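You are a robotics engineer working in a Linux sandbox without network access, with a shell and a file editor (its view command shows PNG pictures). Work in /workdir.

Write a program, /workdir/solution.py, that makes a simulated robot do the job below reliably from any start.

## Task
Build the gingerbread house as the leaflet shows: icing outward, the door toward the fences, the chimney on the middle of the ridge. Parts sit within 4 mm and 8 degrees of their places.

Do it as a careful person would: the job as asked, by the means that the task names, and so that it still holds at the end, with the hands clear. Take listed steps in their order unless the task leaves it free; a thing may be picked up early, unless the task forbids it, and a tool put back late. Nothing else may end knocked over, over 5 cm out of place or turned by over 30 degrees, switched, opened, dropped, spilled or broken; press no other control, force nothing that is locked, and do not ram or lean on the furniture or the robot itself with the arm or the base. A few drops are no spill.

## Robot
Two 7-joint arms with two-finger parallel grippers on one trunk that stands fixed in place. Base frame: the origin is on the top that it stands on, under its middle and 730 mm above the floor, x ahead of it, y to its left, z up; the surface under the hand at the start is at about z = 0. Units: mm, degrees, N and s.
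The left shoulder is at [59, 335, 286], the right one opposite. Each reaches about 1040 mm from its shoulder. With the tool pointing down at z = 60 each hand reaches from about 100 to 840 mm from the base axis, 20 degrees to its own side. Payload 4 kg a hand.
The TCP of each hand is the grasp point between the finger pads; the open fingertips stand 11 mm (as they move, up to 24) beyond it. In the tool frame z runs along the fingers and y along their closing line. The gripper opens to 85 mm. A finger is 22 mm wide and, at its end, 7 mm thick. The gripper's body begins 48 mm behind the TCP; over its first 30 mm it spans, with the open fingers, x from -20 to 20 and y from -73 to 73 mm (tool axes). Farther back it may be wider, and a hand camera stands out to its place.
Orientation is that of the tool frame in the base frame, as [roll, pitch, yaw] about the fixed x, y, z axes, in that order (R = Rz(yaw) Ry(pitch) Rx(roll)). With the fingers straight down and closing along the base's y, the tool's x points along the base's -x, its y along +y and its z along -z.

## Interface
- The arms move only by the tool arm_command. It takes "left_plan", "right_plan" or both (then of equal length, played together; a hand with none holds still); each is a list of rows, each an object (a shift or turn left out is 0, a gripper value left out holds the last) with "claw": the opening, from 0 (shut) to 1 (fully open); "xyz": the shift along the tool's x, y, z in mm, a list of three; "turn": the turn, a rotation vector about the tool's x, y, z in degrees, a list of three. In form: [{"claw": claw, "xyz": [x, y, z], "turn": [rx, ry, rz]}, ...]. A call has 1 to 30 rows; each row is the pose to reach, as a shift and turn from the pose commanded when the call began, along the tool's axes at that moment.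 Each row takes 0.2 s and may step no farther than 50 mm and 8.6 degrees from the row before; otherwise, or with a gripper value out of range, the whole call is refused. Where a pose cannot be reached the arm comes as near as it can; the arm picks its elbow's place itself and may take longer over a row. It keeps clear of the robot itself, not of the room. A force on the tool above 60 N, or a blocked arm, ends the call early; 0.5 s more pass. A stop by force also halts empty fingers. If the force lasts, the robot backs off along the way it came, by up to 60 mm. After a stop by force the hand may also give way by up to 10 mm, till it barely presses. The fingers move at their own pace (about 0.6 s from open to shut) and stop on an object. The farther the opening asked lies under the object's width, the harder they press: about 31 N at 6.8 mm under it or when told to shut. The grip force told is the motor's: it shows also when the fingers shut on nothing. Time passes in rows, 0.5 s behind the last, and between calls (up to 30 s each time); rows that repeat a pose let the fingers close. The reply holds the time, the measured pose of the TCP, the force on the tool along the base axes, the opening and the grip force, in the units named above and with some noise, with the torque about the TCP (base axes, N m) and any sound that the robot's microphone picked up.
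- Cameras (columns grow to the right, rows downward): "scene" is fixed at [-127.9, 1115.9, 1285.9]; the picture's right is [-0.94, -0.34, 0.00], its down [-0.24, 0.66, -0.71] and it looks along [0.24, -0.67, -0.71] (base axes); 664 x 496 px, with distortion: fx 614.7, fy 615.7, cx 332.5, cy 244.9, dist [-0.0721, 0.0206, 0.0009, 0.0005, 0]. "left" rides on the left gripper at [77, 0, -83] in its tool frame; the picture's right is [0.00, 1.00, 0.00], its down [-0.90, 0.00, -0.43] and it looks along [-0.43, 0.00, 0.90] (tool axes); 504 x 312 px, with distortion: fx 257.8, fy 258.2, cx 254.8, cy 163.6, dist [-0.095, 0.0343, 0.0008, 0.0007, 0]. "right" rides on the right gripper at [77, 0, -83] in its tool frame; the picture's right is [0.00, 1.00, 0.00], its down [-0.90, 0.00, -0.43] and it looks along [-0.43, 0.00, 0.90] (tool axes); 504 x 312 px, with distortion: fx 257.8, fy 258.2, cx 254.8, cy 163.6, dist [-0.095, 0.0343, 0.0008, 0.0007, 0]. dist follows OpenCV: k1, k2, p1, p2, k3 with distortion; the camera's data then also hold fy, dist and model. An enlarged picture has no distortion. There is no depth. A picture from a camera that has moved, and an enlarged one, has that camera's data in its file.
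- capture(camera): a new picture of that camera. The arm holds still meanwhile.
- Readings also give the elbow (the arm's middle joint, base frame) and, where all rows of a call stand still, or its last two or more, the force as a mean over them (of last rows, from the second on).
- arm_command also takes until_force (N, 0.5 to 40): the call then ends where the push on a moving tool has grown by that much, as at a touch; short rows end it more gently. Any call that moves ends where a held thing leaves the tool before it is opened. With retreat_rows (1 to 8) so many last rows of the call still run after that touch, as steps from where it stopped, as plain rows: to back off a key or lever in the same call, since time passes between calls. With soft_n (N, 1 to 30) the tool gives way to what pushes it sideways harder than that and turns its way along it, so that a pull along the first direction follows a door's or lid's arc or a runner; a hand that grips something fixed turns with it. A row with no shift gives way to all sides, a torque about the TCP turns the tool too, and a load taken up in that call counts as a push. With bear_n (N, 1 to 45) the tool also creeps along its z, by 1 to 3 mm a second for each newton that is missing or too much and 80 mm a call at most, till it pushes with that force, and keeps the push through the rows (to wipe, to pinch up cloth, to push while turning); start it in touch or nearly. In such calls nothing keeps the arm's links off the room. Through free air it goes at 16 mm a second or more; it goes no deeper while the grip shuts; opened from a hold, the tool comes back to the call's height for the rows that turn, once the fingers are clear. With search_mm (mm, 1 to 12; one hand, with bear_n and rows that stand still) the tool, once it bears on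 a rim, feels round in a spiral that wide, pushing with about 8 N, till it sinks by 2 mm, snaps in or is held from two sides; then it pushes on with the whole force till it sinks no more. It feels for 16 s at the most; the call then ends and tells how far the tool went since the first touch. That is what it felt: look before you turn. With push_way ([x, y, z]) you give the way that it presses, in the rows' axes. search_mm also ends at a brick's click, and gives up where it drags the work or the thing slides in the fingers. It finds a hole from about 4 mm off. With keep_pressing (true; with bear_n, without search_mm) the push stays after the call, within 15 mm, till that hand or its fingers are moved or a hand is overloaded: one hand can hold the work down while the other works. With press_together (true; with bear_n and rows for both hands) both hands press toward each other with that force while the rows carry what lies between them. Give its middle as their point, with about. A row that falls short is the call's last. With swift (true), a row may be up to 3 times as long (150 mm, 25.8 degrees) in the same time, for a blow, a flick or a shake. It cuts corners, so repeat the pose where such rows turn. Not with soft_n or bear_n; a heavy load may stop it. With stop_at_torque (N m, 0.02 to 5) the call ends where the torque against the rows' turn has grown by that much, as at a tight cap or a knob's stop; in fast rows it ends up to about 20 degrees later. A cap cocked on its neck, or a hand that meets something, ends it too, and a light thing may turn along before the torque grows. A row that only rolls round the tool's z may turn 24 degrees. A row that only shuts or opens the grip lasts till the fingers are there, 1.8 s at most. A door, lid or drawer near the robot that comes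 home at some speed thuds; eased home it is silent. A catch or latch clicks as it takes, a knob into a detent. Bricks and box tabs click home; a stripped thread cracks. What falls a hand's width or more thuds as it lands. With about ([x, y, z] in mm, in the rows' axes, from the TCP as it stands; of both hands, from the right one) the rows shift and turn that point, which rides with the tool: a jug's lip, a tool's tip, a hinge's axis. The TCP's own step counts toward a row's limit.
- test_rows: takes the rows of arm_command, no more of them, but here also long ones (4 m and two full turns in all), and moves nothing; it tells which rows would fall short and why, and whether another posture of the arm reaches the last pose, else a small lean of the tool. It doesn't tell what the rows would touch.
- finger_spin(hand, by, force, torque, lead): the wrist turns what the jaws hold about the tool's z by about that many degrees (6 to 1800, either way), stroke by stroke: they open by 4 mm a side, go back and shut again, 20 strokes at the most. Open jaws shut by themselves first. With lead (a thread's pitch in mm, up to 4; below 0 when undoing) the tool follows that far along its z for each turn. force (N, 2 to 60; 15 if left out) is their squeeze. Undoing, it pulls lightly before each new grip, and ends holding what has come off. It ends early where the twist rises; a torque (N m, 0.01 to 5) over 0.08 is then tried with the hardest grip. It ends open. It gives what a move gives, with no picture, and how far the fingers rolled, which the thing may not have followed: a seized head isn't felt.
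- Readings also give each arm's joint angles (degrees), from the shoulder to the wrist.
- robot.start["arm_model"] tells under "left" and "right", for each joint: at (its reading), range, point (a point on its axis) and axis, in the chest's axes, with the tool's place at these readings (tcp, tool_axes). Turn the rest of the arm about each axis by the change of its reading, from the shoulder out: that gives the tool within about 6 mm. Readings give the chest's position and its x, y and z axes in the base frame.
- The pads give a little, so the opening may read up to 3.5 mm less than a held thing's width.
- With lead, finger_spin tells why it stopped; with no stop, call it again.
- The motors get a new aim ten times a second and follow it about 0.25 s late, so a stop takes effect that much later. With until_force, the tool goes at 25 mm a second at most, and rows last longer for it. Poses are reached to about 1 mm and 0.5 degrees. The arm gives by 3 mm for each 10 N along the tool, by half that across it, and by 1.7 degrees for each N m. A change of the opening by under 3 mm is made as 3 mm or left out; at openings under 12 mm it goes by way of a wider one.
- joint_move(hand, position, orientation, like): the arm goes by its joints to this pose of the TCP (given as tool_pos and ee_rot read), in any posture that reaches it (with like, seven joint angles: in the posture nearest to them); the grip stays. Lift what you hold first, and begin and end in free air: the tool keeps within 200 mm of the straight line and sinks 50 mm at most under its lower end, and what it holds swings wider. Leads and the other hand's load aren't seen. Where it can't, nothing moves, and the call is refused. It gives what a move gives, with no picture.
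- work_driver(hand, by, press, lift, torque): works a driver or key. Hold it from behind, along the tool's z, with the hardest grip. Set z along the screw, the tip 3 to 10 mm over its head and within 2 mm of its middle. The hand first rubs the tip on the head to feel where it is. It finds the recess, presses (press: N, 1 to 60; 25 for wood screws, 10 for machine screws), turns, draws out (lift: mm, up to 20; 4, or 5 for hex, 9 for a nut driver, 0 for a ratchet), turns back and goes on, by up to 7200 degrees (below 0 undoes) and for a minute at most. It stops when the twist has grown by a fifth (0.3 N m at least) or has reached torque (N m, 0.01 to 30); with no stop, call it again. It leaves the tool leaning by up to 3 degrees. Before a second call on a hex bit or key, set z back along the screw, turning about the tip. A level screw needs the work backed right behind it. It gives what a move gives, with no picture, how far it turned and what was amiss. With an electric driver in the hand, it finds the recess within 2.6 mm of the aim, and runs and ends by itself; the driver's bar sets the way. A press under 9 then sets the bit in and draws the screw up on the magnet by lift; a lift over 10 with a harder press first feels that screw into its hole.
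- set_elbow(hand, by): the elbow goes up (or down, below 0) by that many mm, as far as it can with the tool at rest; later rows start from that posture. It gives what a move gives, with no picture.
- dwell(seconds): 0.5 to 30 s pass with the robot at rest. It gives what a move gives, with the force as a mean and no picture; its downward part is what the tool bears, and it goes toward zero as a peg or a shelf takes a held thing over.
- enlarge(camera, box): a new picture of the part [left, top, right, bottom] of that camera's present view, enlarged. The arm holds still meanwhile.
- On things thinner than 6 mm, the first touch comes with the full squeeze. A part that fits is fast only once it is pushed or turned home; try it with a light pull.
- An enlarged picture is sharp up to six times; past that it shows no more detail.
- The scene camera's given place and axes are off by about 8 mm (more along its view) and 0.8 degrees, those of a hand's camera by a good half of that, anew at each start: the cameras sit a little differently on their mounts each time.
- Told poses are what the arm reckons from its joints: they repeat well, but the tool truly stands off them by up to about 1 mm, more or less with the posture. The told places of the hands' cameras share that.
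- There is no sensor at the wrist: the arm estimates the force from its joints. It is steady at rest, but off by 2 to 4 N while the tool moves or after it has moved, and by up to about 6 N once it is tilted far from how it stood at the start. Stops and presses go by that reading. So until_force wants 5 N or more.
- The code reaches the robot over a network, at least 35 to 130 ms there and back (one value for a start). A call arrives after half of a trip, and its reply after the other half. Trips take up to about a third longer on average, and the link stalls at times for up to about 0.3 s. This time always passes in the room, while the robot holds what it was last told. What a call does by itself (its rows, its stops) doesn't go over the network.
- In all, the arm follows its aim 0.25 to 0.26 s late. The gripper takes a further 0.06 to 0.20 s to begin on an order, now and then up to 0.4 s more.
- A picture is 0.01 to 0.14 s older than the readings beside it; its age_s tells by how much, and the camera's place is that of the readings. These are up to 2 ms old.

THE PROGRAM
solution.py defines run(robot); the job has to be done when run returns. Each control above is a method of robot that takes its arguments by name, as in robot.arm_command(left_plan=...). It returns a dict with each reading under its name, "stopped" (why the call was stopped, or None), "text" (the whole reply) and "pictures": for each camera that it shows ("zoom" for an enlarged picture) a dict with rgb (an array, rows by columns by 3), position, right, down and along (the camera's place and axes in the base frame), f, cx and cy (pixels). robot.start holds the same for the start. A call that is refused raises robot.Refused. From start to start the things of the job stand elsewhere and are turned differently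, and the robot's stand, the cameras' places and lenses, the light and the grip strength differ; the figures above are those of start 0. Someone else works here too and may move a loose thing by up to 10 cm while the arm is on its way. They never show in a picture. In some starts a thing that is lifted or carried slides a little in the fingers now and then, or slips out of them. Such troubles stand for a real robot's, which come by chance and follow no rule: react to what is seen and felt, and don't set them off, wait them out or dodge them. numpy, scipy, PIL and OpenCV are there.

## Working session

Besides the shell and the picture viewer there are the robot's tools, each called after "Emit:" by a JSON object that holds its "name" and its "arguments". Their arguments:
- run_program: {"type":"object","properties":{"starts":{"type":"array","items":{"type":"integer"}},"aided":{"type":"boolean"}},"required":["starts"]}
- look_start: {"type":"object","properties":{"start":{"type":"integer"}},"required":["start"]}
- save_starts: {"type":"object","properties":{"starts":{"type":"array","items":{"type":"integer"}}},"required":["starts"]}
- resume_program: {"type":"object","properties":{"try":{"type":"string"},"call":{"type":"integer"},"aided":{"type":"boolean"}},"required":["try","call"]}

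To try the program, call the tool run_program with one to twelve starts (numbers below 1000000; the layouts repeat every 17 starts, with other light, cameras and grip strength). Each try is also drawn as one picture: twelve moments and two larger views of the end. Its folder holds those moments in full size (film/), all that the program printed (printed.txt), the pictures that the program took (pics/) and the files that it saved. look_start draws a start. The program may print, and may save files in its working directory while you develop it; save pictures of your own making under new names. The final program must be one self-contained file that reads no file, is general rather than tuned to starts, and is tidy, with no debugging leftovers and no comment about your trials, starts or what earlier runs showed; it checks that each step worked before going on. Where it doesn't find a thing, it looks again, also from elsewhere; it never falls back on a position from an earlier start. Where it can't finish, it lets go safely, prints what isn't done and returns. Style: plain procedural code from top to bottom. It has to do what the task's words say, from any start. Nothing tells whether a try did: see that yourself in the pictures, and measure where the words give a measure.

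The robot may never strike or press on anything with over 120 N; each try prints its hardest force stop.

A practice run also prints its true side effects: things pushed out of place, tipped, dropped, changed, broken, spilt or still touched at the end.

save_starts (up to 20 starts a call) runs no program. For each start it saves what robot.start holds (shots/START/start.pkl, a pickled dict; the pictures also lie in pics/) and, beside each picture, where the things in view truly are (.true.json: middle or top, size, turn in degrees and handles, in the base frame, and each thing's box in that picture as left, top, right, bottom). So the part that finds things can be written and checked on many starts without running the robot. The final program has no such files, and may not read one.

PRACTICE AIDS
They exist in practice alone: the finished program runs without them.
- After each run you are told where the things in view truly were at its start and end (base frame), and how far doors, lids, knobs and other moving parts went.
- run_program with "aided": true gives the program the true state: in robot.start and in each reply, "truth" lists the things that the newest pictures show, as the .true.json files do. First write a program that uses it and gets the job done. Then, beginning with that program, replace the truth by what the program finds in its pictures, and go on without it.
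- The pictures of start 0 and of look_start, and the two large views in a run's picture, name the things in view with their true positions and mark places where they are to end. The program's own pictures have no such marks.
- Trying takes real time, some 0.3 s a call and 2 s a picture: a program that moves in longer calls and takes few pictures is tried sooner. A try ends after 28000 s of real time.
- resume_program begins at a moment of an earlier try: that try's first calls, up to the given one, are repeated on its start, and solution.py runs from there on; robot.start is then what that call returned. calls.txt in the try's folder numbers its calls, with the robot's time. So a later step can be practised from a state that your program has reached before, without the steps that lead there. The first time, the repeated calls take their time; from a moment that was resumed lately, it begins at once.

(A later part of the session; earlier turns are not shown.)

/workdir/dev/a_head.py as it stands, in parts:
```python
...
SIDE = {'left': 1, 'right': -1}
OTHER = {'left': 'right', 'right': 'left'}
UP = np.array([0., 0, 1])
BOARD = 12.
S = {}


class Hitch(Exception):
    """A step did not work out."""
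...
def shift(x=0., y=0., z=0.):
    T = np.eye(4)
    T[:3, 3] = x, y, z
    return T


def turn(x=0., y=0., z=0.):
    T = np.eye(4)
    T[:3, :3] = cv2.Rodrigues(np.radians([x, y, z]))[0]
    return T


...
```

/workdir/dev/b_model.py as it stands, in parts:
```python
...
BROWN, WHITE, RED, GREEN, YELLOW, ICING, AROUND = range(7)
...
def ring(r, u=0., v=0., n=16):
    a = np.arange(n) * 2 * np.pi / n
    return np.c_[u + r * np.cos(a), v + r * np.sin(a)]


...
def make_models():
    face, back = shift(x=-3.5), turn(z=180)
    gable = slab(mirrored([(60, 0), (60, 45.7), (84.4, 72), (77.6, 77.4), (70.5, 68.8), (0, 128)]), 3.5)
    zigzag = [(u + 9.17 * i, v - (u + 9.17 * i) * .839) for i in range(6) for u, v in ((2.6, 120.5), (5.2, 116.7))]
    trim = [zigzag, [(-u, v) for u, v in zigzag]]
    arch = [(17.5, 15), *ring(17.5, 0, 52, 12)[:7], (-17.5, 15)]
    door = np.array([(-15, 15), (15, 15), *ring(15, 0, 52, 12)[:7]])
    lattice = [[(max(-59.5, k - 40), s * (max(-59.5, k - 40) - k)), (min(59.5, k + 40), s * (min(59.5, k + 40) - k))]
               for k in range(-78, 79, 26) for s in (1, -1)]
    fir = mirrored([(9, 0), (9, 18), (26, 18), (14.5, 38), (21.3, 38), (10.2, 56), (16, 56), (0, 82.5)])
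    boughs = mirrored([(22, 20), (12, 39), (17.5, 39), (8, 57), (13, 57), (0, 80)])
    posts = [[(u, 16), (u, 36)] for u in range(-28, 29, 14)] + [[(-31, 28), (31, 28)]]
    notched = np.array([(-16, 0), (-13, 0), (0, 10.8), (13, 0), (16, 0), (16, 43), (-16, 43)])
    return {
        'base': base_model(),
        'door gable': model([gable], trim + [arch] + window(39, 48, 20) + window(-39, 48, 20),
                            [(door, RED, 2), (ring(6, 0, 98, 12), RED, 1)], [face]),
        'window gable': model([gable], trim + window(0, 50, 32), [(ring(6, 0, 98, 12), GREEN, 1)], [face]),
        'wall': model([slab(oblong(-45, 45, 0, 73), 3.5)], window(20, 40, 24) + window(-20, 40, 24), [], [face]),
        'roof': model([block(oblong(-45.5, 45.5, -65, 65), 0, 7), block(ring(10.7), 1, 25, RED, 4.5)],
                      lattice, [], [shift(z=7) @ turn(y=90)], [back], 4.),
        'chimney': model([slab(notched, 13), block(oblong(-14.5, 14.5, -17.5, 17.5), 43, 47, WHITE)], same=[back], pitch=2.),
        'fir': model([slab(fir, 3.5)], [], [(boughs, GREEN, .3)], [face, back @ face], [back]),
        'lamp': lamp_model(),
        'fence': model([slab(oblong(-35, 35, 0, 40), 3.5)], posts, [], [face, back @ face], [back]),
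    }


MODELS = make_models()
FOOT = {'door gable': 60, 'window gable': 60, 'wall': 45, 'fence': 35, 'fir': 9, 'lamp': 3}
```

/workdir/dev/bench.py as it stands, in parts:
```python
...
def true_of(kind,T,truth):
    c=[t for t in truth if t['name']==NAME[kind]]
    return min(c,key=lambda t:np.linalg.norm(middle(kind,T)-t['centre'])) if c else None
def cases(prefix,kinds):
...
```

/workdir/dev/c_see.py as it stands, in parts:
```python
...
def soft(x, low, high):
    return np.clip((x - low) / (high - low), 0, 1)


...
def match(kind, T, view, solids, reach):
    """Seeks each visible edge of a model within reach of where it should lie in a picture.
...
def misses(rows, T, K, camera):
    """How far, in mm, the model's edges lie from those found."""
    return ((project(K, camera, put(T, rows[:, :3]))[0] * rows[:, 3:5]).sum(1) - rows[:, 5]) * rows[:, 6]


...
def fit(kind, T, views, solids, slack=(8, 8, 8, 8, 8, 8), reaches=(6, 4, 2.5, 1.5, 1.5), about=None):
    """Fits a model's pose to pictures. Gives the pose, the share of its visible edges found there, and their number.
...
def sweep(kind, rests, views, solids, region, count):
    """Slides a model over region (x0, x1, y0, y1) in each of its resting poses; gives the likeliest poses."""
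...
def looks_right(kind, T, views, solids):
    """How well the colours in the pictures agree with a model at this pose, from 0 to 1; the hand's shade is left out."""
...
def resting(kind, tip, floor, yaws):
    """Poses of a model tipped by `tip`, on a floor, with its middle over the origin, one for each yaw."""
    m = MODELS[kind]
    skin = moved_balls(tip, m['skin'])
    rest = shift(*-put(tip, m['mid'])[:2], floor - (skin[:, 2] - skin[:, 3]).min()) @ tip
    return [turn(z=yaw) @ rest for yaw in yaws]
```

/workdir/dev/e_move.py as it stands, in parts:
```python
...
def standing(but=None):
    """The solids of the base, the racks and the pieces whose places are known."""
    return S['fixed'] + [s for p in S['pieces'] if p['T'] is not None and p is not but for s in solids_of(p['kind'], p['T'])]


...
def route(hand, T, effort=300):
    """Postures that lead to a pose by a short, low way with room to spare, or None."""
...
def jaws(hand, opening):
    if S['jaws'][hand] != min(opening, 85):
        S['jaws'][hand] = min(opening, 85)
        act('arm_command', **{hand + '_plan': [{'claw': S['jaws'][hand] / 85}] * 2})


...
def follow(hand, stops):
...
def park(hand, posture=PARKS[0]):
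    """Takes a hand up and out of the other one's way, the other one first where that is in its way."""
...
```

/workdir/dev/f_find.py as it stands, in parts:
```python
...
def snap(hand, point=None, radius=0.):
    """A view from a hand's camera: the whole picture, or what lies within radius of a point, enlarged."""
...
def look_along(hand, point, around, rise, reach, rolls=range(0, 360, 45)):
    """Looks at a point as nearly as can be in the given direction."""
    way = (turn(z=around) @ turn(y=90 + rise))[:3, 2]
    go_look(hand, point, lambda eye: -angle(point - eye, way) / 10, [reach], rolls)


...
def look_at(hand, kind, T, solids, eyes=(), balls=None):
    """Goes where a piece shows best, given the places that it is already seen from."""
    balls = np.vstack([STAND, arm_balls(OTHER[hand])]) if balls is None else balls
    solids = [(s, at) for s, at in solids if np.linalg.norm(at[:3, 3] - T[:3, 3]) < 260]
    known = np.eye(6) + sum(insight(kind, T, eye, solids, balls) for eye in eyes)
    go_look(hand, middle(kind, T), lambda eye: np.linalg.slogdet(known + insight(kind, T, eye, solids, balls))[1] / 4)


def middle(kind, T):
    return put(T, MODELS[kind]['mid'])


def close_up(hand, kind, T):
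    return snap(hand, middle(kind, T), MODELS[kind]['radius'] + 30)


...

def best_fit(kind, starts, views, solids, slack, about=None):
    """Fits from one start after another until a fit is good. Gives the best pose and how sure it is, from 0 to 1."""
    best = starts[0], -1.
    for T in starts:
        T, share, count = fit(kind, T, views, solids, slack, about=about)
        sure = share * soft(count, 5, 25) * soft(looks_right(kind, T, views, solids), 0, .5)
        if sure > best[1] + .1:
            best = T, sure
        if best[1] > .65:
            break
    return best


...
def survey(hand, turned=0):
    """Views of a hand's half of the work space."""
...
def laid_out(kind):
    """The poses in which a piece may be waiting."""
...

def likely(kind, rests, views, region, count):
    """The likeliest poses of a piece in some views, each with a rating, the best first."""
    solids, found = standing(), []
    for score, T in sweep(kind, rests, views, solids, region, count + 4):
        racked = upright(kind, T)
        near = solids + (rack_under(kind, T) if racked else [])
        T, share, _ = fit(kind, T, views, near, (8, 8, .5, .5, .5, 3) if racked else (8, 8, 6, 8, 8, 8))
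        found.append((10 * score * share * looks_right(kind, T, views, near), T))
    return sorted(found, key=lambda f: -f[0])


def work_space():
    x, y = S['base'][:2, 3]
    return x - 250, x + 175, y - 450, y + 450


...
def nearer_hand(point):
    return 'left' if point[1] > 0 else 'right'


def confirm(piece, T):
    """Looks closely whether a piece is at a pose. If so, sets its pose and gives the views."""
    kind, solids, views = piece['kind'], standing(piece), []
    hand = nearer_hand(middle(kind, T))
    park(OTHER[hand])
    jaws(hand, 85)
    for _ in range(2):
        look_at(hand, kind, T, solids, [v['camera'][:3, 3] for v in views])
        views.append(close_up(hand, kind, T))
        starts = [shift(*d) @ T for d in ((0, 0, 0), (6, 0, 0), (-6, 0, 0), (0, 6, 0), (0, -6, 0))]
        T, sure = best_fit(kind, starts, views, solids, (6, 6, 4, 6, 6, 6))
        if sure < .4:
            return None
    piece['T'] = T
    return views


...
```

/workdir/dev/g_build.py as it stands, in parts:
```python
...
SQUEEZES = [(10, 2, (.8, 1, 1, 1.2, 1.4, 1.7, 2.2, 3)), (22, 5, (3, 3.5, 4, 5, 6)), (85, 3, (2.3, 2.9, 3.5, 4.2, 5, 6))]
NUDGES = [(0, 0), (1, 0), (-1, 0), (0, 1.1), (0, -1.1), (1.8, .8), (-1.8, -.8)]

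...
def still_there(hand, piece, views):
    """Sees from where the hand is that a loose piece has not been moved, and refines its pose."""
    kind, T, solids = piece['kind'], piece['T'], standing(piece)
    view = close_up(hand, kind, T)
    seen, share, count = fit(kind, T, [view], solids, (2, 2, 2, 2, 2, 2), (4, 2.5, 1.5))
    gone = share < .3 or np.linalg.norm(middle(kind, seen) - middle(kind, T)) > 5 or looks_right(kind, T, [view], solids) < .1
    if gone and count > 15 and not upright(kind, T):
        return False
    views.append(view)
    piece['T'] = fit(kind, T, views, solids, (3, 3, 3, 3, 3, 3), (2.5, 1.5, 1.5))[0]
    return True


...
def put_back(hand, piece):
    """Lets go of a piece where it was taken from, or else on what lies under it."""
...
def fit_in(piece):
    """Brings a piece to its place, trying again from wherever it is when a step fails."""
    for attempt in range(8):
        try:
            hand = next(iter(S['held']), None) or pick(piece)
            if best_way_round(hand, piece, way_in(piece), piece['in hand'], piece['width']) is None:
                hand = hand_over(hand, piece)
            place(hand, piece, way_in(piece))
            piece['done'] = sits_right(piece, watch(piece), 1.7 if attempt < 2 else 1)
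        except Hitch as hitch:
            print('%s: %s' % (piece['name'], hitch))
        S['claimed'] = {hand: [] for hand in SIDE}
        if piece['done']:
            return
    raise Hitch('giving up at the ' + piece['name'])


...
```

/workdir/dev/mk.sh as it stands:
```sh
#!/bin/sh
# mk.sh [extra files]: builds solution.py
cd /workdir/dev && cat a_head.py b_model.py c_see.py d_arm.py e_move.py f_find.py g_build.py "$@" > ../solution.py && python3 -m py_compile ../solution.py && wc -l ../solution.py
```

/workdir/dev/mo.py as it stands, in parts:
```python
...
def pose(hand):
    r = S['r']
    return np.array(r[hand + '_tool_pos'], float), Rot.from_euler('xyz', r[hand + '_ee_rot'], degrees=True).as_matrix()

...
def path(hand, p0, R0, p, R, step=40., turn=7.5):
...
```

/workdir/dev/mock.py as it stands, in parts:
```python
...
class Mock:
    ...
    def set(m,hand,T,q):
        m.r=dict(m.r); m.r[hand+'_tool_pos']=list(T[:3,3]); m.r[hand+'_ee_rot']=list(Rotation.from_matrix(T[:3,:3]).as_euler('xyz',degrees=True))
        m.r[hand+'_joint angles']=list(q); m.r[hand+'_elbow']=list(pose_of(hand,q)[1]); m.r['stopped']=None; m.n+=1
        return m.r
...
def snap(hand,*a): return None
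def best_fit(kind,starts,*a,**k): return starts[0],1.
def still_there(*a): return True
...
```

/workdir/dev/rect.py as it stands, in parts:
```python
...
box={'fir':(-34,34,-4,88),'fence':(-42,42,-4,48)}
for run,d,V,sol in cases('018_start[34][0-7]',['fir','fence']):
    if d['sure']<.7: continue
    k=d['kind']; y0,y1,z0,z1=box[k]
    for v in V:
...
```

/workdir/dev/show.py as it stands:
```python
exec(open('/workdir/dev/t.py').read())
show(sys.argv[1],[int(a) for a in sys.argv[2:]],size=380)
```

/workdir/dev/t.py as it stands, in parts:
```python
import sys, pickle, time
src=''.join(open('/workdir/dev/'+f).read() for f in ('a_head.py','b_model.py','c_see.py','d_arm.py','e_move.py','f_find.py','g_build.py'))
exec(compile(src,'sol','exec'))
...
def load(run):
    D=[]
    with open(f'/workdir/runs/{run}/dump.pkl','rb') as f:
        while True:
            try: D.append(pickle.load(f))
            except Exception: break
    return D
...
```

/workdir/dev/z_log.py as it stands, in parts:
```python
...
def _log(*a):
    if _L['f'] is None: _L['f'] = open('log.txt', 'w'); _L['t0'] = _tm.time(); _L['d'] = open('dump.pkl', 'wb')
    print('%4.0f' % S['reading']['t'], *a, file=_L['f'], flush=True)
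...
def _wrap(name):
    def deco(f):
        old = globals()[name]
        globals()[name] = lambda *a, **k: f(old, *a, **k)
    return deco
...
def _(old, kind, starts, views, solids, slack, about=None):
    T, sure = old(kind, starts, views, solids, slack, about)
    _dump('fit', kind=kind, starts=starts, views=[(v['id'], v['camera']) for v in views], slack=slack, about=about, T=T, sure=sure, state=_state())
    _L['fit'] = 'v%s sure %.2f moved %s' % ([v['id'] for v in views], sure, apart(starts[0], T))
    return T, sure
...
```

View /tmp/m.png

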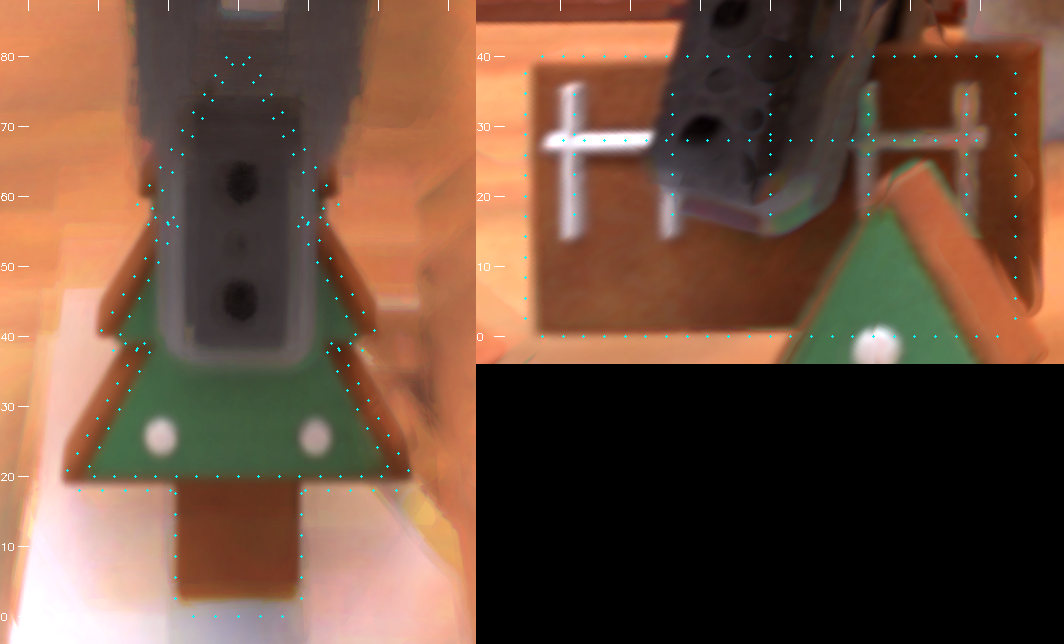

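```bash
cd /workdir/dev && python3 - <<'E'
def sub(f,a,b):
    s=open(f).read(); assert s.count(a)==1,(f,a,s.count(a)); open(f,'w').write(s.replace(a,b))
sub('b_model.py',"[(22, 20), (12, 39), (17.5, 39), (8, 57), (13, 57), (0, 80)]","[(22, 18), (11, 38), (17.5, 38), (7, 56), (12, 56), (0, 78)]")
s=open('rect.py').read()
s=s.replace("'018_start[34][0-7]'","'018_start'").replace("    if d['sure']<.7: continue\n","    if d['sure']<.7 or d['about'] is not None and d['kind']=='fir': continue\n    d['T']=fit(d['kind'],d['T'],V,sol,d['slack'],about=d['about'])[0]\n").replace("<.72","<.5")
open('rect.py','w').write(s)
E
python3 rect.py
```

```text
fir 53
fence 156
```

View /tmp/m.png

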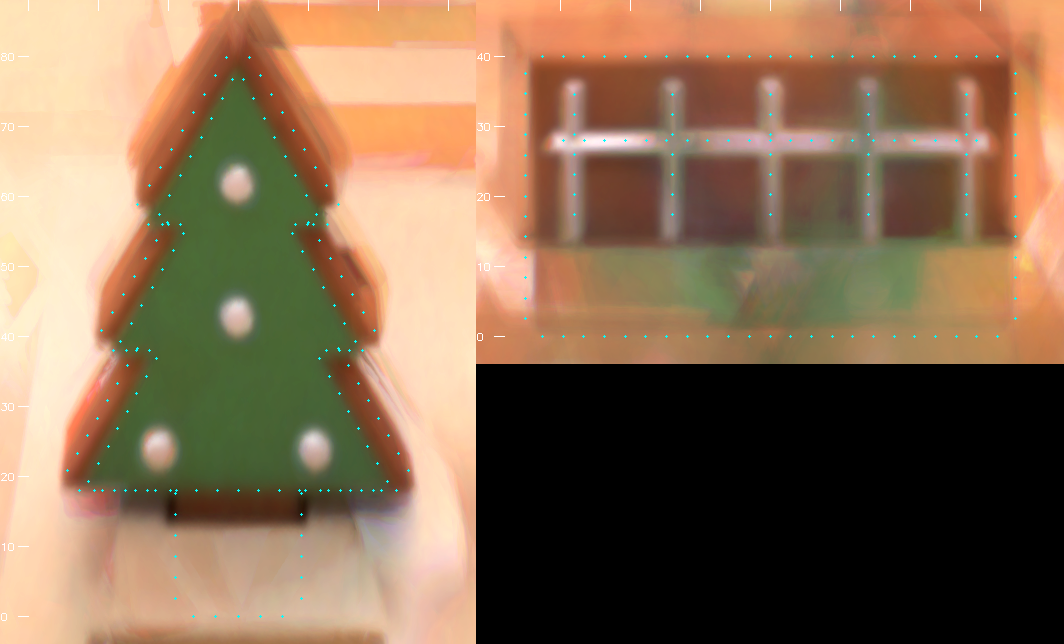

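```bash
cd /workdir/dev && python3 - <<'E'
def sub(f,a,b):
    s=open(f).read(); assert s.count(a)==1,(f,a,s.count(a)); open(f,'w').write(s.replace(a,b))
sub('b_model.py',"[(22, 18), (11, 38), (17.5, 38), (7, 56), (12, 56), (0, 78)])","[(22, 18), (13, 37.5), (17.5, 37.5), (8.8, 55.8), (12.3, 55.8), (0, 79)])\n    baubles = [(ring(2.3, u, v, 6), WHITE, .8) for u, v in ((11, 24), (-11, 24), (0, 43), (0, 62))]")
sub('b_model.py',"[(9, 0), (9, 18), (26, 18), (14.5, 38), (21.3, 38), (10.2, 56), (16, 56), (0, 82.5)]","[(9, 0), (9, 18), (26, 18), (16.2, 38), (21.5, 38), (11.7, 56), (16, 56), (0, 83)]")
sub('b_model.py',"[(boughs, GREEN, .3)]","[(boughs, GREEN, .3), *baubles]")
E
python3 bench.py 018_start[34][0-7] fir; python3 show.py 018_start43 198 200 >/dev/null 2>&1;  grep -A12 '== right fence' ../runs/018_start43/log.txt | cut -c1-200
```

```text
start35 fir conf [126] sure 0.53 (0.53) err [0.1 2.2 0.6] (2.6) tilt 0.9/0
start35 fir conf [140] sure 0.77 (0.77) err [-2.3  2.  -3. ] (1.9) tilt 1.0/0
start36 fir conf [134] sure 0.52 (0.57) err [-0.5  2.9  0.4] (1.6) tilt 0.8/0
start36 fir conf [148] sure 0.77 (0.79) err [-1.9  2.2 -3. ] (1.7) tilt 0.9/0
start36 fir sits [210, 211, 212, 213] sure 0.48 (0.54) err [0.6 0.6 0.7] (1.1) tilt 0.9/0
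start36 fir sits [210, 211, 212, 213] sure 0.46 (0.47) err [-0.4  1.4  1.8] (1.0) tilt 0.6/0
start37 fir conf [130] sure 0.54 (0.55) err [-1.8  2.5  0.4] (1.5) tilt 0.9/0
start37 fir conf [146] sure 0.71 (0.76) err [-2.3 -0.7 -1.9] (1.6) tilt 1.1/0
start37 fir conf [160] sure 0.18 (0.35) err [-2.5 -1.3 -3.9] (4.2) tilt 0.5/0
start37 fir conf [167] sure 0.88 (0.81) err [ 2.5 -1.1 -8.3] (6.5) tilt 1.0/0
start37 fir sits [229, 230, 231, 232] sure 0.48 (0.52) err [-1.  -0.5  1. ] (1.0) tilt 0.2/0
start40 fir conf [132] sure 0.59 (0.61) err [-1.7  2.9 -0.9] (1.2) tilt 1.7/0
start40 fir conf [146] sure 0.70 (0.75) err [-2.1 -0.4 -2.6] (2.2) tilt 0.9/0
start40 fir sits [206, 207, 208, 209] sure 0.47 (0.56) err [-0.9 -0.5 -0.2] (2.0) tilt 1.2/0
start40 fir sits [206, 207, 208, 209] sure 0.46 (0.45) err [-0.8 -0.3  0.1] (1.1) tilt 0.4/0
start41 fir conf [140] sure 0.57 (0.61) err [-1.4  2.3 -0.8] (1.2) tilt 1.7/0
start41 fir conf [154] sure 0.70 (0.70) err [-1.2  1.8 -3.9] (2.7) tilt 1.0/0
start41 fir sits [212, 213, 214, 215] sure 0.47 (0.53) err [-0.6 -0.2  0. ] (1.8) tilt 0.5/0
start41 fir sits [212, 213, 214, 215] sure 0.49 (0.44) err [ 0.3  0.  -0.3] (1.4) tilt 0.4/0
start42 fir conf [156] sure 0.78 (0.81) err [-2.1 -1.1 -2. ] (1.1) tilt 0.9/0
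start42 fir conf [170] sure 0.74 (0.76) err [-1.3  1.7 -3.2] (2.0) tilt 1.1/0
start42 fir sits [226, 227, 228, 229] sure 0.49 (0.52) err [0.3 0.3 0.6] (1.4) tilt 0.7/0
start42 fir sits [226, 227, 228, 229] sure 0.48 (0.47) err [-0.4 -0.2  0.6] (0.6) tilt 0.1/0
start43 fir conf [128] sure 0.45 (0.56) err [1.7 2.3 0.1] (1.2) tilt 0.6/0
start43 fir conf [128, 129] sure 0.47 (0.50) err [1.2 1.4 1. ] (1.5) tilt 0.6/0
start43 fir conf [144] sure 0.72 (0.73) err [-3.6  2.5 -2.4] (2.4) tilt 1.2/0
start43 fir conf [144, 145] sure 0.65 (0.77) err [-1.7  2.2  0.7] (2.7) tilt 0.3/0
start43 fir held [154, 155] sure 0.68 (0.72) err [-0.9  1.6  1.8] (1.3) tilt 1.2/1
start43 fir sits [220, 221, 222, 223] sure 0.47 (0.48) err [-1.6  0.5  1.1] (1.5) tilt 0.1/0
start44 fir conf [164] sure 0.73 (0.75) err [-2.5 -1.7 -2.5] (1.3) tilt 1.4/0
start44 fir conf [178] sure 0.69 (0.76) err [-2.   0.9 -2.6] (1.7) tilt 1.6/0
start44 fir sits [240, 241, 242, 243] sure 0.44 (0.50) err [-0.1 -0.4  1.1] (0.7) tilt 0.7/0
start44 fir sits [240, 241, 242, 243] sure 0.48 (0.46) err [ 0.8 -0.5  1.2] (1.3) tilt 0.2/0
start47 fir conf [132] sure 0.54 (0.55) err [-0.4  3.8  0.2] (1.8) tilt 0.8/0
start47 fir conf [132, 133] sure 0.50 (0.57) err [0.9 1.2 2. ] (1.6) tilt 0.4/0
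start47 fir conf [148] sure 0.76 (0.77) err [-3.1  1.3 -3.1] (1.6) tilt 1.0/0
start47 fir sits [206, 207, 208, 209] sure 0.48 (0.51) err [-0.2  1.   0.7] (1.3) tilt 1.1/0
start47 fir sits [206, 207, 208, 209] sure 0.50 (0.46) err [-1.1  1.1  0.4] (1.2) tilt 0.2/0
conf 39 sure p10 0.50 (0.55) med 0.63 (0.70) err med 2.79 (1.68) p90 4.49 (2.63) tilt p90 1.2
held 82 sure p10 0.61 (0.68) med 0.66 (0.72) err med 1.28 (1.46) p90 1.92 (2.34) tilt p90 1.0
sits 37 sure p10 0.47 (0.46) med 0.68 (0.77) err med 1.26 (1.22) p90 1.97 (2.06) tilt p90 1.1
 723 == right fence call 455 real 1062
 736   confirm True v[188, 189] sure 0.83 moved [ 1.6  2.5  2.1  0.2 -0.3 -0. ] true [357, -240, 32] yaw -90 tilt 0 err [-1.4  1.1  1. ]
 736   grip left w 7 lean 15 yaw 90
 755   still True v190 [ 0.  0.  0.  0. -0.  0.] true [357, -240, 32] yaw -90 tilt 0 err [-1.4  1.1  1. ]
 759   still True v191 [ 0.  0. -0.  0. -0.  0.] true [357, -240, 32] yaw -90 tilt 0 err [-1.4  1.1  1. ]
 774   squeeze True 4.8 5.7 6.1
 790     held v[192, 193] sure 0.79 moved [-1.3  1.9  0.3  1.3  0.1  0. ] | goal [-1.2  2.  42.1  1.3 -0.   0. ] true [243, -83, 81] yaw 90 tilt 0 err [0.2 0.5 1.6]
 793     held v[194, 195] sure 0.83 moved [-0.8  1.5 -0.9 -0.2 -0.1  0.7] | goal [-0.8  1.5 16.5 -0.3 -0.1  0.7] true [244, -84, 57] yaw 90 tilt 1 err [-0.4  1.7  0. ]
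 794     held v[196, 197] sure 0.78 moved [-0.5  0.1 -0.  -0.2  0.5  0.2] | goal [-0.6 -0.4 17.9 -0.5  0.5  0.4] true [245, -86, 58] yaw 89 tilt 1 err [-1.   1.7  0.4]
 796     held v[198, 199] sure 0.77 moved [-0.3 -0.   0.  -0.1  0.2  0.1] | goal [-0.5 -0.2 17.6 -0.4  0.2 -0. ] true [245, -86, 58] yaw 89 tilt 1 err [-1.   2.   0.2]
 796   lined True [-0.5 -0.2 -0.4 -0.4  0.2 -0. ]
 797     held v[200, 201] sure 0.77 moved [ 0.  -0.2 -0.  -1.3  0.   0.1] | goal [-0.4  0.2 11.1 -1.6  0.3  0. ] true [245, -86, 51] yaw 89 tilt 2 err [-0.9  2.7  0.6]
 799     held v[202, 203] sure 0.81 moved [-0.1  1.2  3.  -3.2  0.1 -0.1] | goal [-0.5  1.1  3.2 -4.6  0.4 -0. ] true [245, -84, 45] yaw 89 tilt 8 err [-0.9  2.8 -1.3]
```

View /tmp/m.png

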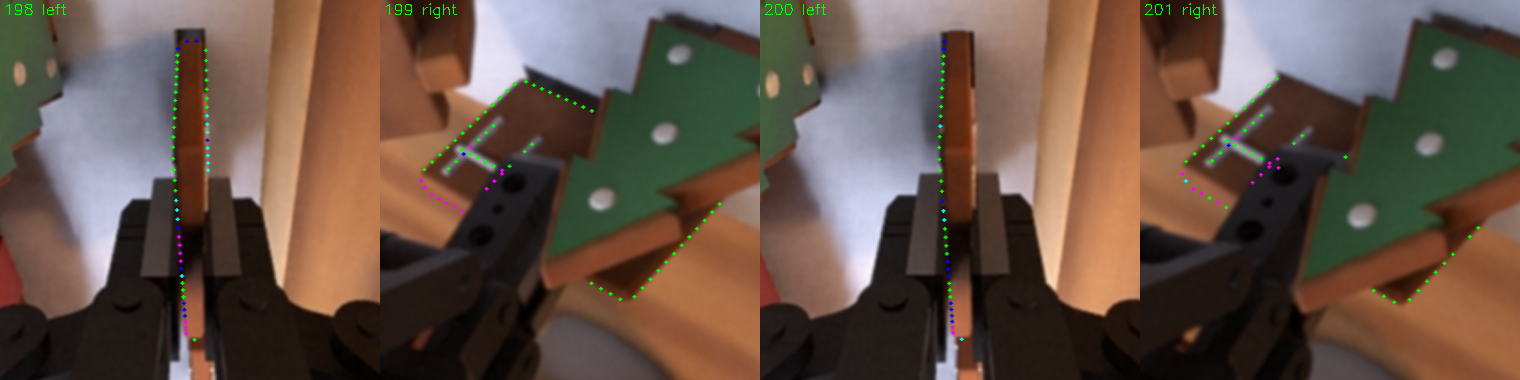

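```bash
cd /workdir/dev && cat > seg.py <<'E'
exec(open('/workdir/dev/bench.py').read().split("if __name__")[0])
import os
k=sys.argv[1]; f=f'/tmp/seg_{k}.pkl'
if not os.path.exists(f):
    L=[]
    for run,d,V,sol in cases('018_start[34][024578]',[k]):
        if d['sure']>.55 and len(V)==2 and len(L)%1==0:
            L.append((d['T'],[{a:v[a] for a in ('image','inside','K','hand','balls','camera','truth')} for v in V],sol,d['slack'],d['about'],dict(S['balance']),S['base']))
    pickle.dump(L[::2] ,open(f,'wb'))
L=pickle.load(open(f,'rb')); E=MODELS[k]['edges']; R=[]; errs=[]
for T,V,sol,slack,about,bal,B in L:
    S['balance']=bal; T,share,_=fit(k,T,V,sol,slack,about=about); t=true_of(k,T,V[-1]['truth'])
    errs.append(np.r_[middle(k,T)-t['centre']-(B[:3,3]-[round(B[0,3]/50-.64)*50+32,round(B[1,3]/50-.4)*50+20,34]),share,looks_right(k,T,V,sol)])
    for v in V:
        rows=match(k,T,v,sol,2.5)
        if len(rows):
            i=cdist(rows[:,:3],E[:,:3]).argmin(1); R.append(np.c_[i,-misses(rows,T,v['K'],v['camera']),rows[:,7]])
R=np.vstack(R); errs=np.array(errs); print(len(L),'err mean',errs.mean(0),'sd',errs.std(0))
G={}
for i,m,w in R:
    e=E[int(i)]; n=e[9:12]*[1,np.sign(e[1]) or 1,1]
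    key=(int(e[12]),int(e[13]),'x' if abs(e[3])>.9 else '',tuple((n[1:]*2).round()/2) if e[13]!=WHITE else 0,int(e[2]//9.5) if e[13]!=WHITE else 0)
    G.setdefault(key,[]).append((m,w,abs(e[1]),e[2]))
for key,a in sorted(G.items(),key=str):
    a=np.array(a); ok=a[:,1]>.2
    if len(a)>60: print(key[:3],np.array(key[3]),'at %.0f,%.0f n %d found %.2f out %.2f sd %.2f'%(*a[:,2:].mean(0),len(a),ok.mean(),np.median(a[ok,0]),a[ok,0].std()))
E
python3 seg.py fir
```

```text
48 err mean [-0.03  0.08  0.35  0.66  1.  ] sd [0.48 0.63 0.66 0.07 0.01]
(0, 0, '') [-0. -1.] at 4,1 n 146 found 0.97 out 0.08 sd 0.26
(0, 0, '') [ 0. -1.] at 16,19 n 688 found 0.42 out 0.32 sd 0.86
(0, 0, '') [ 0. -1.] at 17,39 n 275 found 0.81 out 0.06 sd 1.00
(0, 0, '') [1. 0.] at 8,6 n 176 found 1.00 out -0.03 sd 0.44
(0, 0, '') [1. 0.] at 8,15 n 233 found 0.69 out 0.01 sd 0.62
(0, 0, '') [1.  0.5] at 22,23 n 412 found 0.92 out -0.78 sd 0.73
(0, 0, '') [1.  0.5] at 18,32 n 348 found 0.87 out 0.23 sd 0.95
(0, 0, '') [1.  0.5] at 18,43 n 445 found 0.92 out -0.83 sd 0.65
(0, 0, '') [1.  0.5] at 14,50 n 339 found 0.83 out -0.38 sd 0.69
(0, 0, '') [1.  0.5] at 11,62 n 483 found 0.89 out -0.18 sd 0.64
(0, 0, '') [1.  0.5] at 6,72 n 221 found 0.86 out -0.35 sd 0.78
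(0, 0, '') [1.  0.5] at 2,78 n 151 found 0.78 out -0.69 sd 0.59
(0, 0, 'x') [-0. -1.] at 24,19 n 139 found 1.00 out 0.40 sd 0.65
(0, 0, 'x') [-0. -1.] at 20,39 n 136 found 0.62 out -0.39 sd 0.55
(0, 0, 'x') [-0. -1.] at 14,57 n 147 found 0.64 out -0.92 sd 0.93
(0, 0, 'x') [-1.   0.5] at 0,81 n 96 found 0.40 out -0.91 sd 0.40
(0, 0, 'x') [1.  0.5] at 24,19 n 88 found 1.00 out -0.20 sd 0.60
(0, 0, 'x') [1.  0.5] at 20,39 n 94 found 0.83 out -0.52 sd 0.41
(0, 0, 'x') [1.  0.5] at 14,57 n 112 found 0.79 out -0.52 sd 0.53
(2, 1, '') 0 at 8,34 n 921 found 0.69 out 0.07 sd 0.49
(2, 3, '') [-0. -1.] at 11,56 n 120 found 0.82 out -0.13 sd 0.39
(2, 3, '') [ 0. -1.] at 11,18 n 823 found 0.88 out -0.04 sd 0.33
(2, 3, '') [ 0. -1.] at 15,38 n 219 found 0.70 out -0.15 sd 0.31
(2, 3, '') [1.  0.5] at 19,24 n 389 found 0.82 out 0.06 sd 0.45
(2, 3, '') [1.  0.5] at 15,33 n 315 found 0.90 out -0.44 sd 0.39
(2, 3, '') [1.  0.5] at 15,43 n 414 found 0.74 out 0.21 sd 0.58
(2, 3, '') [1.  0.5] at 11,51 n 225 found 0.70 out -0.30 sd 0.50
(2, 3, '') [1.  0.5] at 10,60 n 340 found 0.77 out 0.35 sd 0.89
(2, 3, '') [1.  0.5] at 4,71 n 208 found 0.98 out 0.20 sd 0.49
```

```bash
cd /workdir/dev && python3 - <<'E'
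def sub(f,a,b):
    s=open(f).read(); assert s.count(a)==1,(f,a,s.count(a)); open(f,'w').write(s.replace(a,b))
sub('b_model.py',"[(22, 18), (13, 37.5), (17.5, 37.5), (8.8, 55.8), (12.3, 55.8), (0, 79)]","[(22.2, 18), (12.3, 37.7), (17.9, 37.7), (8.2, 56), (12.7, 56), (0, 79.3)]")
sub('b_model.py',"[(9, 0), (9, 18), (26, 18), (16.2, 38), (21.5, 38), (11.7, 56), (16, 56), (0, 83)]","[(9, 0), (9, 17.8), (24.8, 17.8), (16.8, 38), (20.3, 38), (11.7, 56.5), (15.3, 56.5), (0, 81.7)]")
E
python3 seg.py fir | grep -v "'x'"; python3 bench.py 018_start[34][0-7] fir | tail -3
```

```text
48 err mean [-0.03  0.16 -0.24  0.68  1.  ] sd [0.46 0.52 0.65 0.07 0.  ]
(0, 0, '') [-0. -1.] at 4,1 n 147 found 0.98 out 0.10 sd 0.28
(0, 0, '') [ 0. -1.] at 17,19 n 459 found 0.47 out 0.29 sd 1.04
(0, 0, '') [1. 0.] at 8,6 n 180 found 1.00 out -0.05 sd 0.47
(0, 0, '') [1. 0.] at 8,15 n 262 found 0.73 out 0.03 sd 0.63
(0, 0, '') [1.  0.5] at 22,23 n 416 found 0.93 out -0.21 sd 0.55
(0, 0, '') [1.  0.5] at 18,31 n 341 found 0.87 out 0.02 sd 1.05
(0, 0, '') [1.  0.5] at 17,43 n 448 found 0.92 out -0.22 sd 0.44
(0, 0, '') [1.  0.5] at 13,50 n 370 found 0.83 out -0.41 sd 0.68
(0, 0, '') [1.  0.5] at 11,62 n 475 found 0.88 out -0.01 sd 0.60
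(0, 0, '') [1.  0.5] at 5,71 n 185 found 0.84 out -0.11 sd 0.49
(0, 0, '') [1.  0.5] at 2,77 n 104 found 0.89 out -0.27 sd 0.66
(2, 1, '') 0 at 8,34 n 920 found 0.70 out 0.07 sd 0.44
(2, 3, '') [ 0. -1.] at 11,18 n 994 found 0.69 out -0.01 sd 0.31
(2, 3, '') [ 0. -1.] at 16,38 n 286 found 0.68 out 0.05 sd 0.46
(2, 3, '') [ 0. -1.] at 11,56 n 198 found 0.70 out -0.04 sd 0.24
(2, 3, '') [1.  0.5] at 20,23 n 426 found 0.81 out 0.07 sd 0.37
(2, 3, '') [1.  0.5] at 14,33 n 309 found 0.91 out -0.16 sd 0.29
(2, 3, '') [1.  0.5] at 16,42 n 513 found 0.71 out 0.04 sd 0.62
(2, 3, '') [1.  0.5] at 10,52 n 215 found 0.73 out -0.14 sd 0.40
(2, 3, '') [1.  0.5] at 11,60 n 404 found 0.72 out 0.07 sd 0.77
(2, 3, '') [1.  0.5] at 4,72 n 250 found 0.91 out 0.03 sd 0.45
(2, 3, '') [1.  0.5] at 1,78 n 82 found 0.52 out -0.02 sd 0.57
conf 39 sure p10 0.52 (0.55) med 0.70 (0.70) err med 2.08 (2.13) p90 3.33 (2.94) tilt p90 0.9
held 82 sure p10 0.63 (0.68) med 0.69 (0.72) err med 1.18 (1.86) p90 1.78 (2.93) tilt p90 0.8
sits 37 sure p10 0.50 (0.46) med 0.69 (0.77) err med 1.09 (1.67) p90 1.86 (2.63) tilt p90 0.7
```

```bash
cd /workdir/dev && python3 - <<'E'
def sub(f,a,b):
    s=open(f).read(); assert s.count(a)==1,(f,a,s.count(a)); open(f,'w').write(s.replace(a,b))
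sub('f_find.py','''def best_fit(kind, starts, views, solids, slack, about=None):
    """Fits from one start after another until a fit is good. Gives the best pose and how sure it is, from 0 to 1."""
    best = starts[0], -1.
    for T in starts:
        T, share, count = fit(kind, T, views, solids, slack, about=about)
        sure = share * soft(count, 5, 25) * soft(looks_right(kind, T, views, solids), 0, .5)
''','''def agreement(kind, T, views, solids, share):
    """How sure a fit is, from 0 to 1. Colours change with the light, so they count less where the edges fit well."""
    return share * max(soft(looks_right(kind, T, views, solids), 0, .5), soft(share, .7, 1))


def best_fit(kind, starts, views, solids, slack, about=None):
    """Fits from one start after another until a fit is good. Gives the best pose and how sure it is."""
    best = None, -1.
    for T in starts:
        T, share, count = fit(kind, T, views, solids, slack, about=about)
        sure = agreement(kind, T, views, solids, share) * soft(count, 5, 25)
''')
sub('g_build.py',"""    gone = share < .3 or np.linalg.norm(middle(kind, seen) - middle(kind, T)) > 5 or looks_right(kind, T, [view], solids) < .1
""","""    gone = agreement(kind, T, [view], solids, share) < .25 or np.linalg.norm(middle(kind, seen) - middle(kind, T)) > 5
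""")
sub('f_find.py','''def likely(kind''','''def anyhow(kind, floors=(BOARD - 2,)):
    """The poses in which a piece may be found after it has fallen or been moved."""
    tips = TIPS.get(kind, [turn(y=90), turn(y=-90)])
    return laid_out(kind) + [T for tip, floor in product(tips, floors) for T in resting(kind, tip, floor, range(0, 360, 8))]


def likely(kind''')
sub('b_model.py',"FOOT = {","TIPS = {'roof': [np.eye(4)], 'chimney': [turn(x=90), turn(y=90), turn(x=180)], 'lamp': [turn(y=86.5)],\n        'fir': [turn(y=90)], 'fence': [turn(y=90)]}\nFOOT = {")
s=open('f_find.py').read(); s=s[:s.index('def confirm(')]
s+='''def around(kind, T, reach):
    x, y, _ = middle(kind, T)
    return x - reach, x + reach, y - reach, y + reach


def guesses(kind, T, views, solids):
    """Poses to start a fit from: the given one, those beside it, and what a search around it turns up."""
    for d in ((0, 0, 0), (6, 0, 0), (-6, 0, 0), (0, 6, 0), (0, -6, 0)):
        yield shift(*d) @ T
    for _, found in sweep(kind, anyhow(kind, FLOORS), views, solids, around(kind, T, 74), 3):
        yield found


def confirm(piece, T):
    """Looks closely whether a piece is at or near a pose. If so, sets its pose and gives the views."""
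    kind, solids, views = piece['kind'], standing(piece), []
    hand = nearer_hand(middle(kind, T))
    park(OTHER[hand])
    jaws(hand, 85)
    for enough in (.3, .4):
        look_at(hand, kind, T, solids, [v['camera'][:3, 3] for v in views])
        views.append(close_up(hand, kind, T))
        T, sure = best_fit(kind, guesses(kind, T, views, solids), views, solids, (6, 6, 6, 8, 8, 8))
        if sure < enough:
            return None
    piece['T'] = T
    return views


def look_around(hand, point):
    """Views of what lies around a point on the board."""
    views = []
    for way, rise in ((180, 84), (60 * SIDE[hand], 55)):
        look_along(hand, point, way, rise, 340)
        views += [snap(hand), snap(hand, point, 130)]
    return views


def search(piece):
    """Searches for a piece, first around where it was last seen. Gives close views of it, or None."""
    kind, last, found = piece['kind'], piece['last seen'], []
    first = nearer_hand(middle(kind, last))
    for hand, turned, enough in ((first, None, 1), (first, 0, 1), (OTHER[first], 0, .5), (first, 70, .5), (OTHER[first], 70, .15)):
        park(OTHER[hand])
        jaws(hand, 85)
        if turned is None:
            views = look_around(hand, middle(kind, last) * [1, 1, 0] + BOARD * UP)
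            found += likely(kind, anyhow(kind, FLOORS), views, around(kind, last, 149), 2)
        else:
            found += likely(kind, anyhow(kind), survey(hand, turned), work_space(), 1)
        found.sort(key=lambda f: -f[0])
        for _ in range(3):
            views = found and found[0][0] > enough and confirm(piece, found.pop(0)[1])
            if views:
                return views


def locate(piece):
    """Makes sure where a piece is; while that is unknown, the arms keep high. Gives close views of it."""
    views = piece['T'] is not None and confirm(piece, piece['T'])
    if not views:
        if piece['T'] is not None:
            piece['last seen'], piece['T'] = piece['T'], None
        S['unseen'] = True
        try:
            views = search(piece)
        finally:
            S['unseen'] = False
    if not views:
        raise Hitch('it is nowhere to be seen')
    return views
'''
open('f_find.py','w').write(s)
sub('a_head.py',"BOARD = 12.\n","BOARD = 12.\nFLOORS = (3, BOARD + 3, BOARD + 22)\n")
sub('z_log.py',"""    T, sure = old(kind, starts, views, solids, slack, about)
""","""    used = []
    T, sure = old(kind, (used.append(s) or s for s in starts), views, solids, slack, about); starts = used
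""")
sub('z_log.py',"'v%s sure %.2f moved %s' % ([v['id'] for v in views], sure,","'v%s n%d sure %.2f moved %s' % ([v['id'] for v in views], len(starts), sure,")
sub('mock.py',"return starts[0],1.","return next(iter(starts)),1.")
E
grep -n 'around' f_find.py g_build.py e_move.py | grep -v '"""' | cut -c1-150
```

```text
f_find.py:30:    for reach, rise, around in product(reaches, (25, 40, 55, 70, 84), range(0, 360, 20)):
f_find.py:31:        sight = shift(*point) @ turn(z=around) @ turn(y=90 + rise) @ shift(z=-reach)
f_find.py:46:def look_along(hand, point, around, rise, reach, rolls=range(0, 360, 45)):
f_find.py:48:    way = (turn(z=around) @ turn(y=90 + rise))[:3, 2]
f_find.py:125:        for around, rise in sides:
f_find.py:126:            look_along(hand, S['base'][:3, 3], around * SIDE[hand], rise, 300, [90])
f_find.py:138:    for x, y, around, rise in ((-100, 180, 180, 84), (-110, 370, 180, 84), (75, 265, 15, 55)):
f_find.py:140:        look_along(hand, point, (around + turned) * side, rise, 340)
f_find.py:200:def around(kind, T, reach):
f_find.py:209:    for _, found in sweep(kind, anyhow(kind, FLOORS), views, solids, around(kind, T, 74), 3):
f_find.py:229:def look_around(hand, point):
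f_find.py:246:            views = look_around(hand, middle(kind, last) * [1, 1, 0] + BOARD * UP)
f_find.py:247:            found += likely(kind, anyhow(kind, FLOORS), views, around(kind, last, 149), 2)
g_build.py:443:        for around, rise in ((-35, 45), (-115, 35)):
g_build.py:444:            look_along(hand, centre, around * SIDE[hand], rise, 340)
e_move.py:120:    around = np.vstack([lifts, lifts, (lifts + lifts[::-1]) / 2, np.tile([*PARKS[0], end[6]], (12, 1))])
e_move.py:121:    detours = np.clip(S['dice'].normal(around, [20, 12, 0, 15, 30, 25, 30]), *LIMITS)
```

```bash
cd /workdir/dev && sed -i 's/def around(kind, T, reach)/def square_at(kind, T, reach)/; s/ around(kind, T, 74)/ square_at(kind, T, 74)/; s/ around(kind, last, 149)/ square_at(kind, last, 149)/' f_find.py && cat > z_drop.py <<'E'

# ---- development: provoked drops
_D = {'done': set(), 'rng': None}
@_wrap('travel')
def _(old, hand, T):
    piece = S['held'].get(hand)
    if _D['rng'] is None: _D['rng'] = np.random.default_rng(int(abs(S['mount']['left'][0]) * 1e6))
    if piece and piece['name'] not in _D['done'] and 'gable' not in piece['name']:
        _D['done'].add(piece['name']); stops = route(hand, T)
        if stops and _D['rng'].random() < .6:
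            q = np.array(S['reading'][hand + '_joint angles']); d = stops[0] - q
            s = min(_D['rng'].uniform(1, 12) / np.abs(d).max(), .5)
            follow(hand, [q + d * s]); _log('  PROVOKE', piece['name'], middle(piece['kind'], piece['T']))
            del S['held'][hand]; jaws(hand, piece['width'] + 12); S['robot'].dwell(seconds=1); snap(hand)
            piece['last seen'], piece['T'] = piece['T'], None
            raise Hitch('dropped on purpose')
    return old(hand, T)
@_wrap('fit_in')
def _(old, piece):
    if piece.get('failed'): return
    try: old(piece)
    except Hitch:
        piece['failed'] = True
        for hand, p in list(S['held'].items()): put_back(hand, p)
@_wrap('inspect')
def _(old):
    if all(p['done'] or p.get('failed') for p in S['pieces']) and not _D.get('seen'): _D['seen'] = 1; old()
E
sed -i 's/for attempt in range(8):/for attempt in range(ATTEMPTS):/; s/^NUDGES = /ATTEMPTS = 8\nNUDGES = /' g_build.py; echo 'ATTEMPTS = 5' >> z_drop.py
(timeout 500 python3 mock.py 1 5 > /tmp/m1.txt 2>&1 & timeout 500 python3 mock.py 11 16 > /tmp/m2.txt 2>&1; wait); cat /tmp/m1.txt /tmp/m2.txt | cut -c1-700; ./mk.sh z_log.py z_drop.py
```

```text
== 1 sim 82+614 s, 230 moves, cpu 35 s []
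 door gable l w7 lean0 yaw-90 room21/40; window gable r w7 lean0 yaw-90 room21/40; left wall l w7 lean0 yaw-90 room19/17; right wall r w7 lean0 yaw-90 room19/17; left roof r w21 lean0 yaw145 room10/10; right roof r w21 lean20 yaw-5 room8/25; chimney l w28 lean0 yaw-33 room9/15; left fir l w7 lean0 yaw-90 room21/11; right fir r w7 lean0 yaw90 room20/11; lamp r w17 lean20 yaw60 room8/9; left fence l w7 lean8 yaw90 room6/5; right fence r w7 lean8 yaw-90 room6/6;
== 5 sim 88+672 s, 241 moves, cpu 61 s []
 door gable l w7 lean0 yaw-90 room21/40; window gable r w7 lean0 yaw-90 room21/40; left wall l w7 lean0 yaw-90 room19/17; right wall r w7 lean0 yaw-90 room19/17; left roof r w21 lean0 yaw-171 room10/15; right roof r w21 lean20 yaw-0 room8/26; chimney r w47 lean90 yaw-45 room2 HANDOVER at [ 338. -187.  171.] w28 lean45/7; left fir l w7 lean8 yaw-90 room7/9; right fir l w7 lean8 yaw-90 room26/9; lamp r w17 lean20 yaw-0 room11/5; left fence l w7 lean8 yaw90 room6/5; right fence r w7 lean0 yaw-90 room7/5;
== 11 sim 89+645 s, 232 moves, cpu 38 s []
 door gable l w7 lean0 yaw-90 room21/40; window gable r w7 lean0 yaw-90 room21/40; left wall l w7 lean0 yaw90 room19/17; right wall r w7 lean0 yaw-90 room19/17; left roof l w21 lean20 yaw23 room11/27; right roof l w21 lean0 yaw-150 room10/12; chimney l w34 lean20 yaw-70 room19/19; left fir r w7 lean8 yaw-90 room19/9; right fir r w7 lean8 yaw-90 room6/9; lamp r w17 lean20 yaw-0 room9/9; left fence l w7 lean0 yaw90 room5/4; right fence r w7 lean8 yaw90 room6/6;
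== 16 sim 79+686 s, 247 moves, cpu 47 s []
 door gable l w7 lean0 yaw-90 room21/40; window gable r w7 lean0 yaw-90 room21/40; left wall l w7 lean0 yaw90 room19/17; right wall r w7 lean0 yaw90 room19/11; left roof l w21 lean20 yaw-50 room10/21; right roof l w21 lean0 yaw48 room9/6; chimney l w26 lean120 yaw-25 room8 HANDOVER at [251.  23. 292.] w34 lean0/21; left fir l w7 lean0 yaw-90 room20/11; right fir r w7 lean0 yaw-90 room20/11; lamp r w17 lean20 yaw60 room12/9; left fence l w7 lean8 yaw-90 room6/5; right fence r w7 lean8 yaw-90 room6/6;
1821 ../solution.py
```

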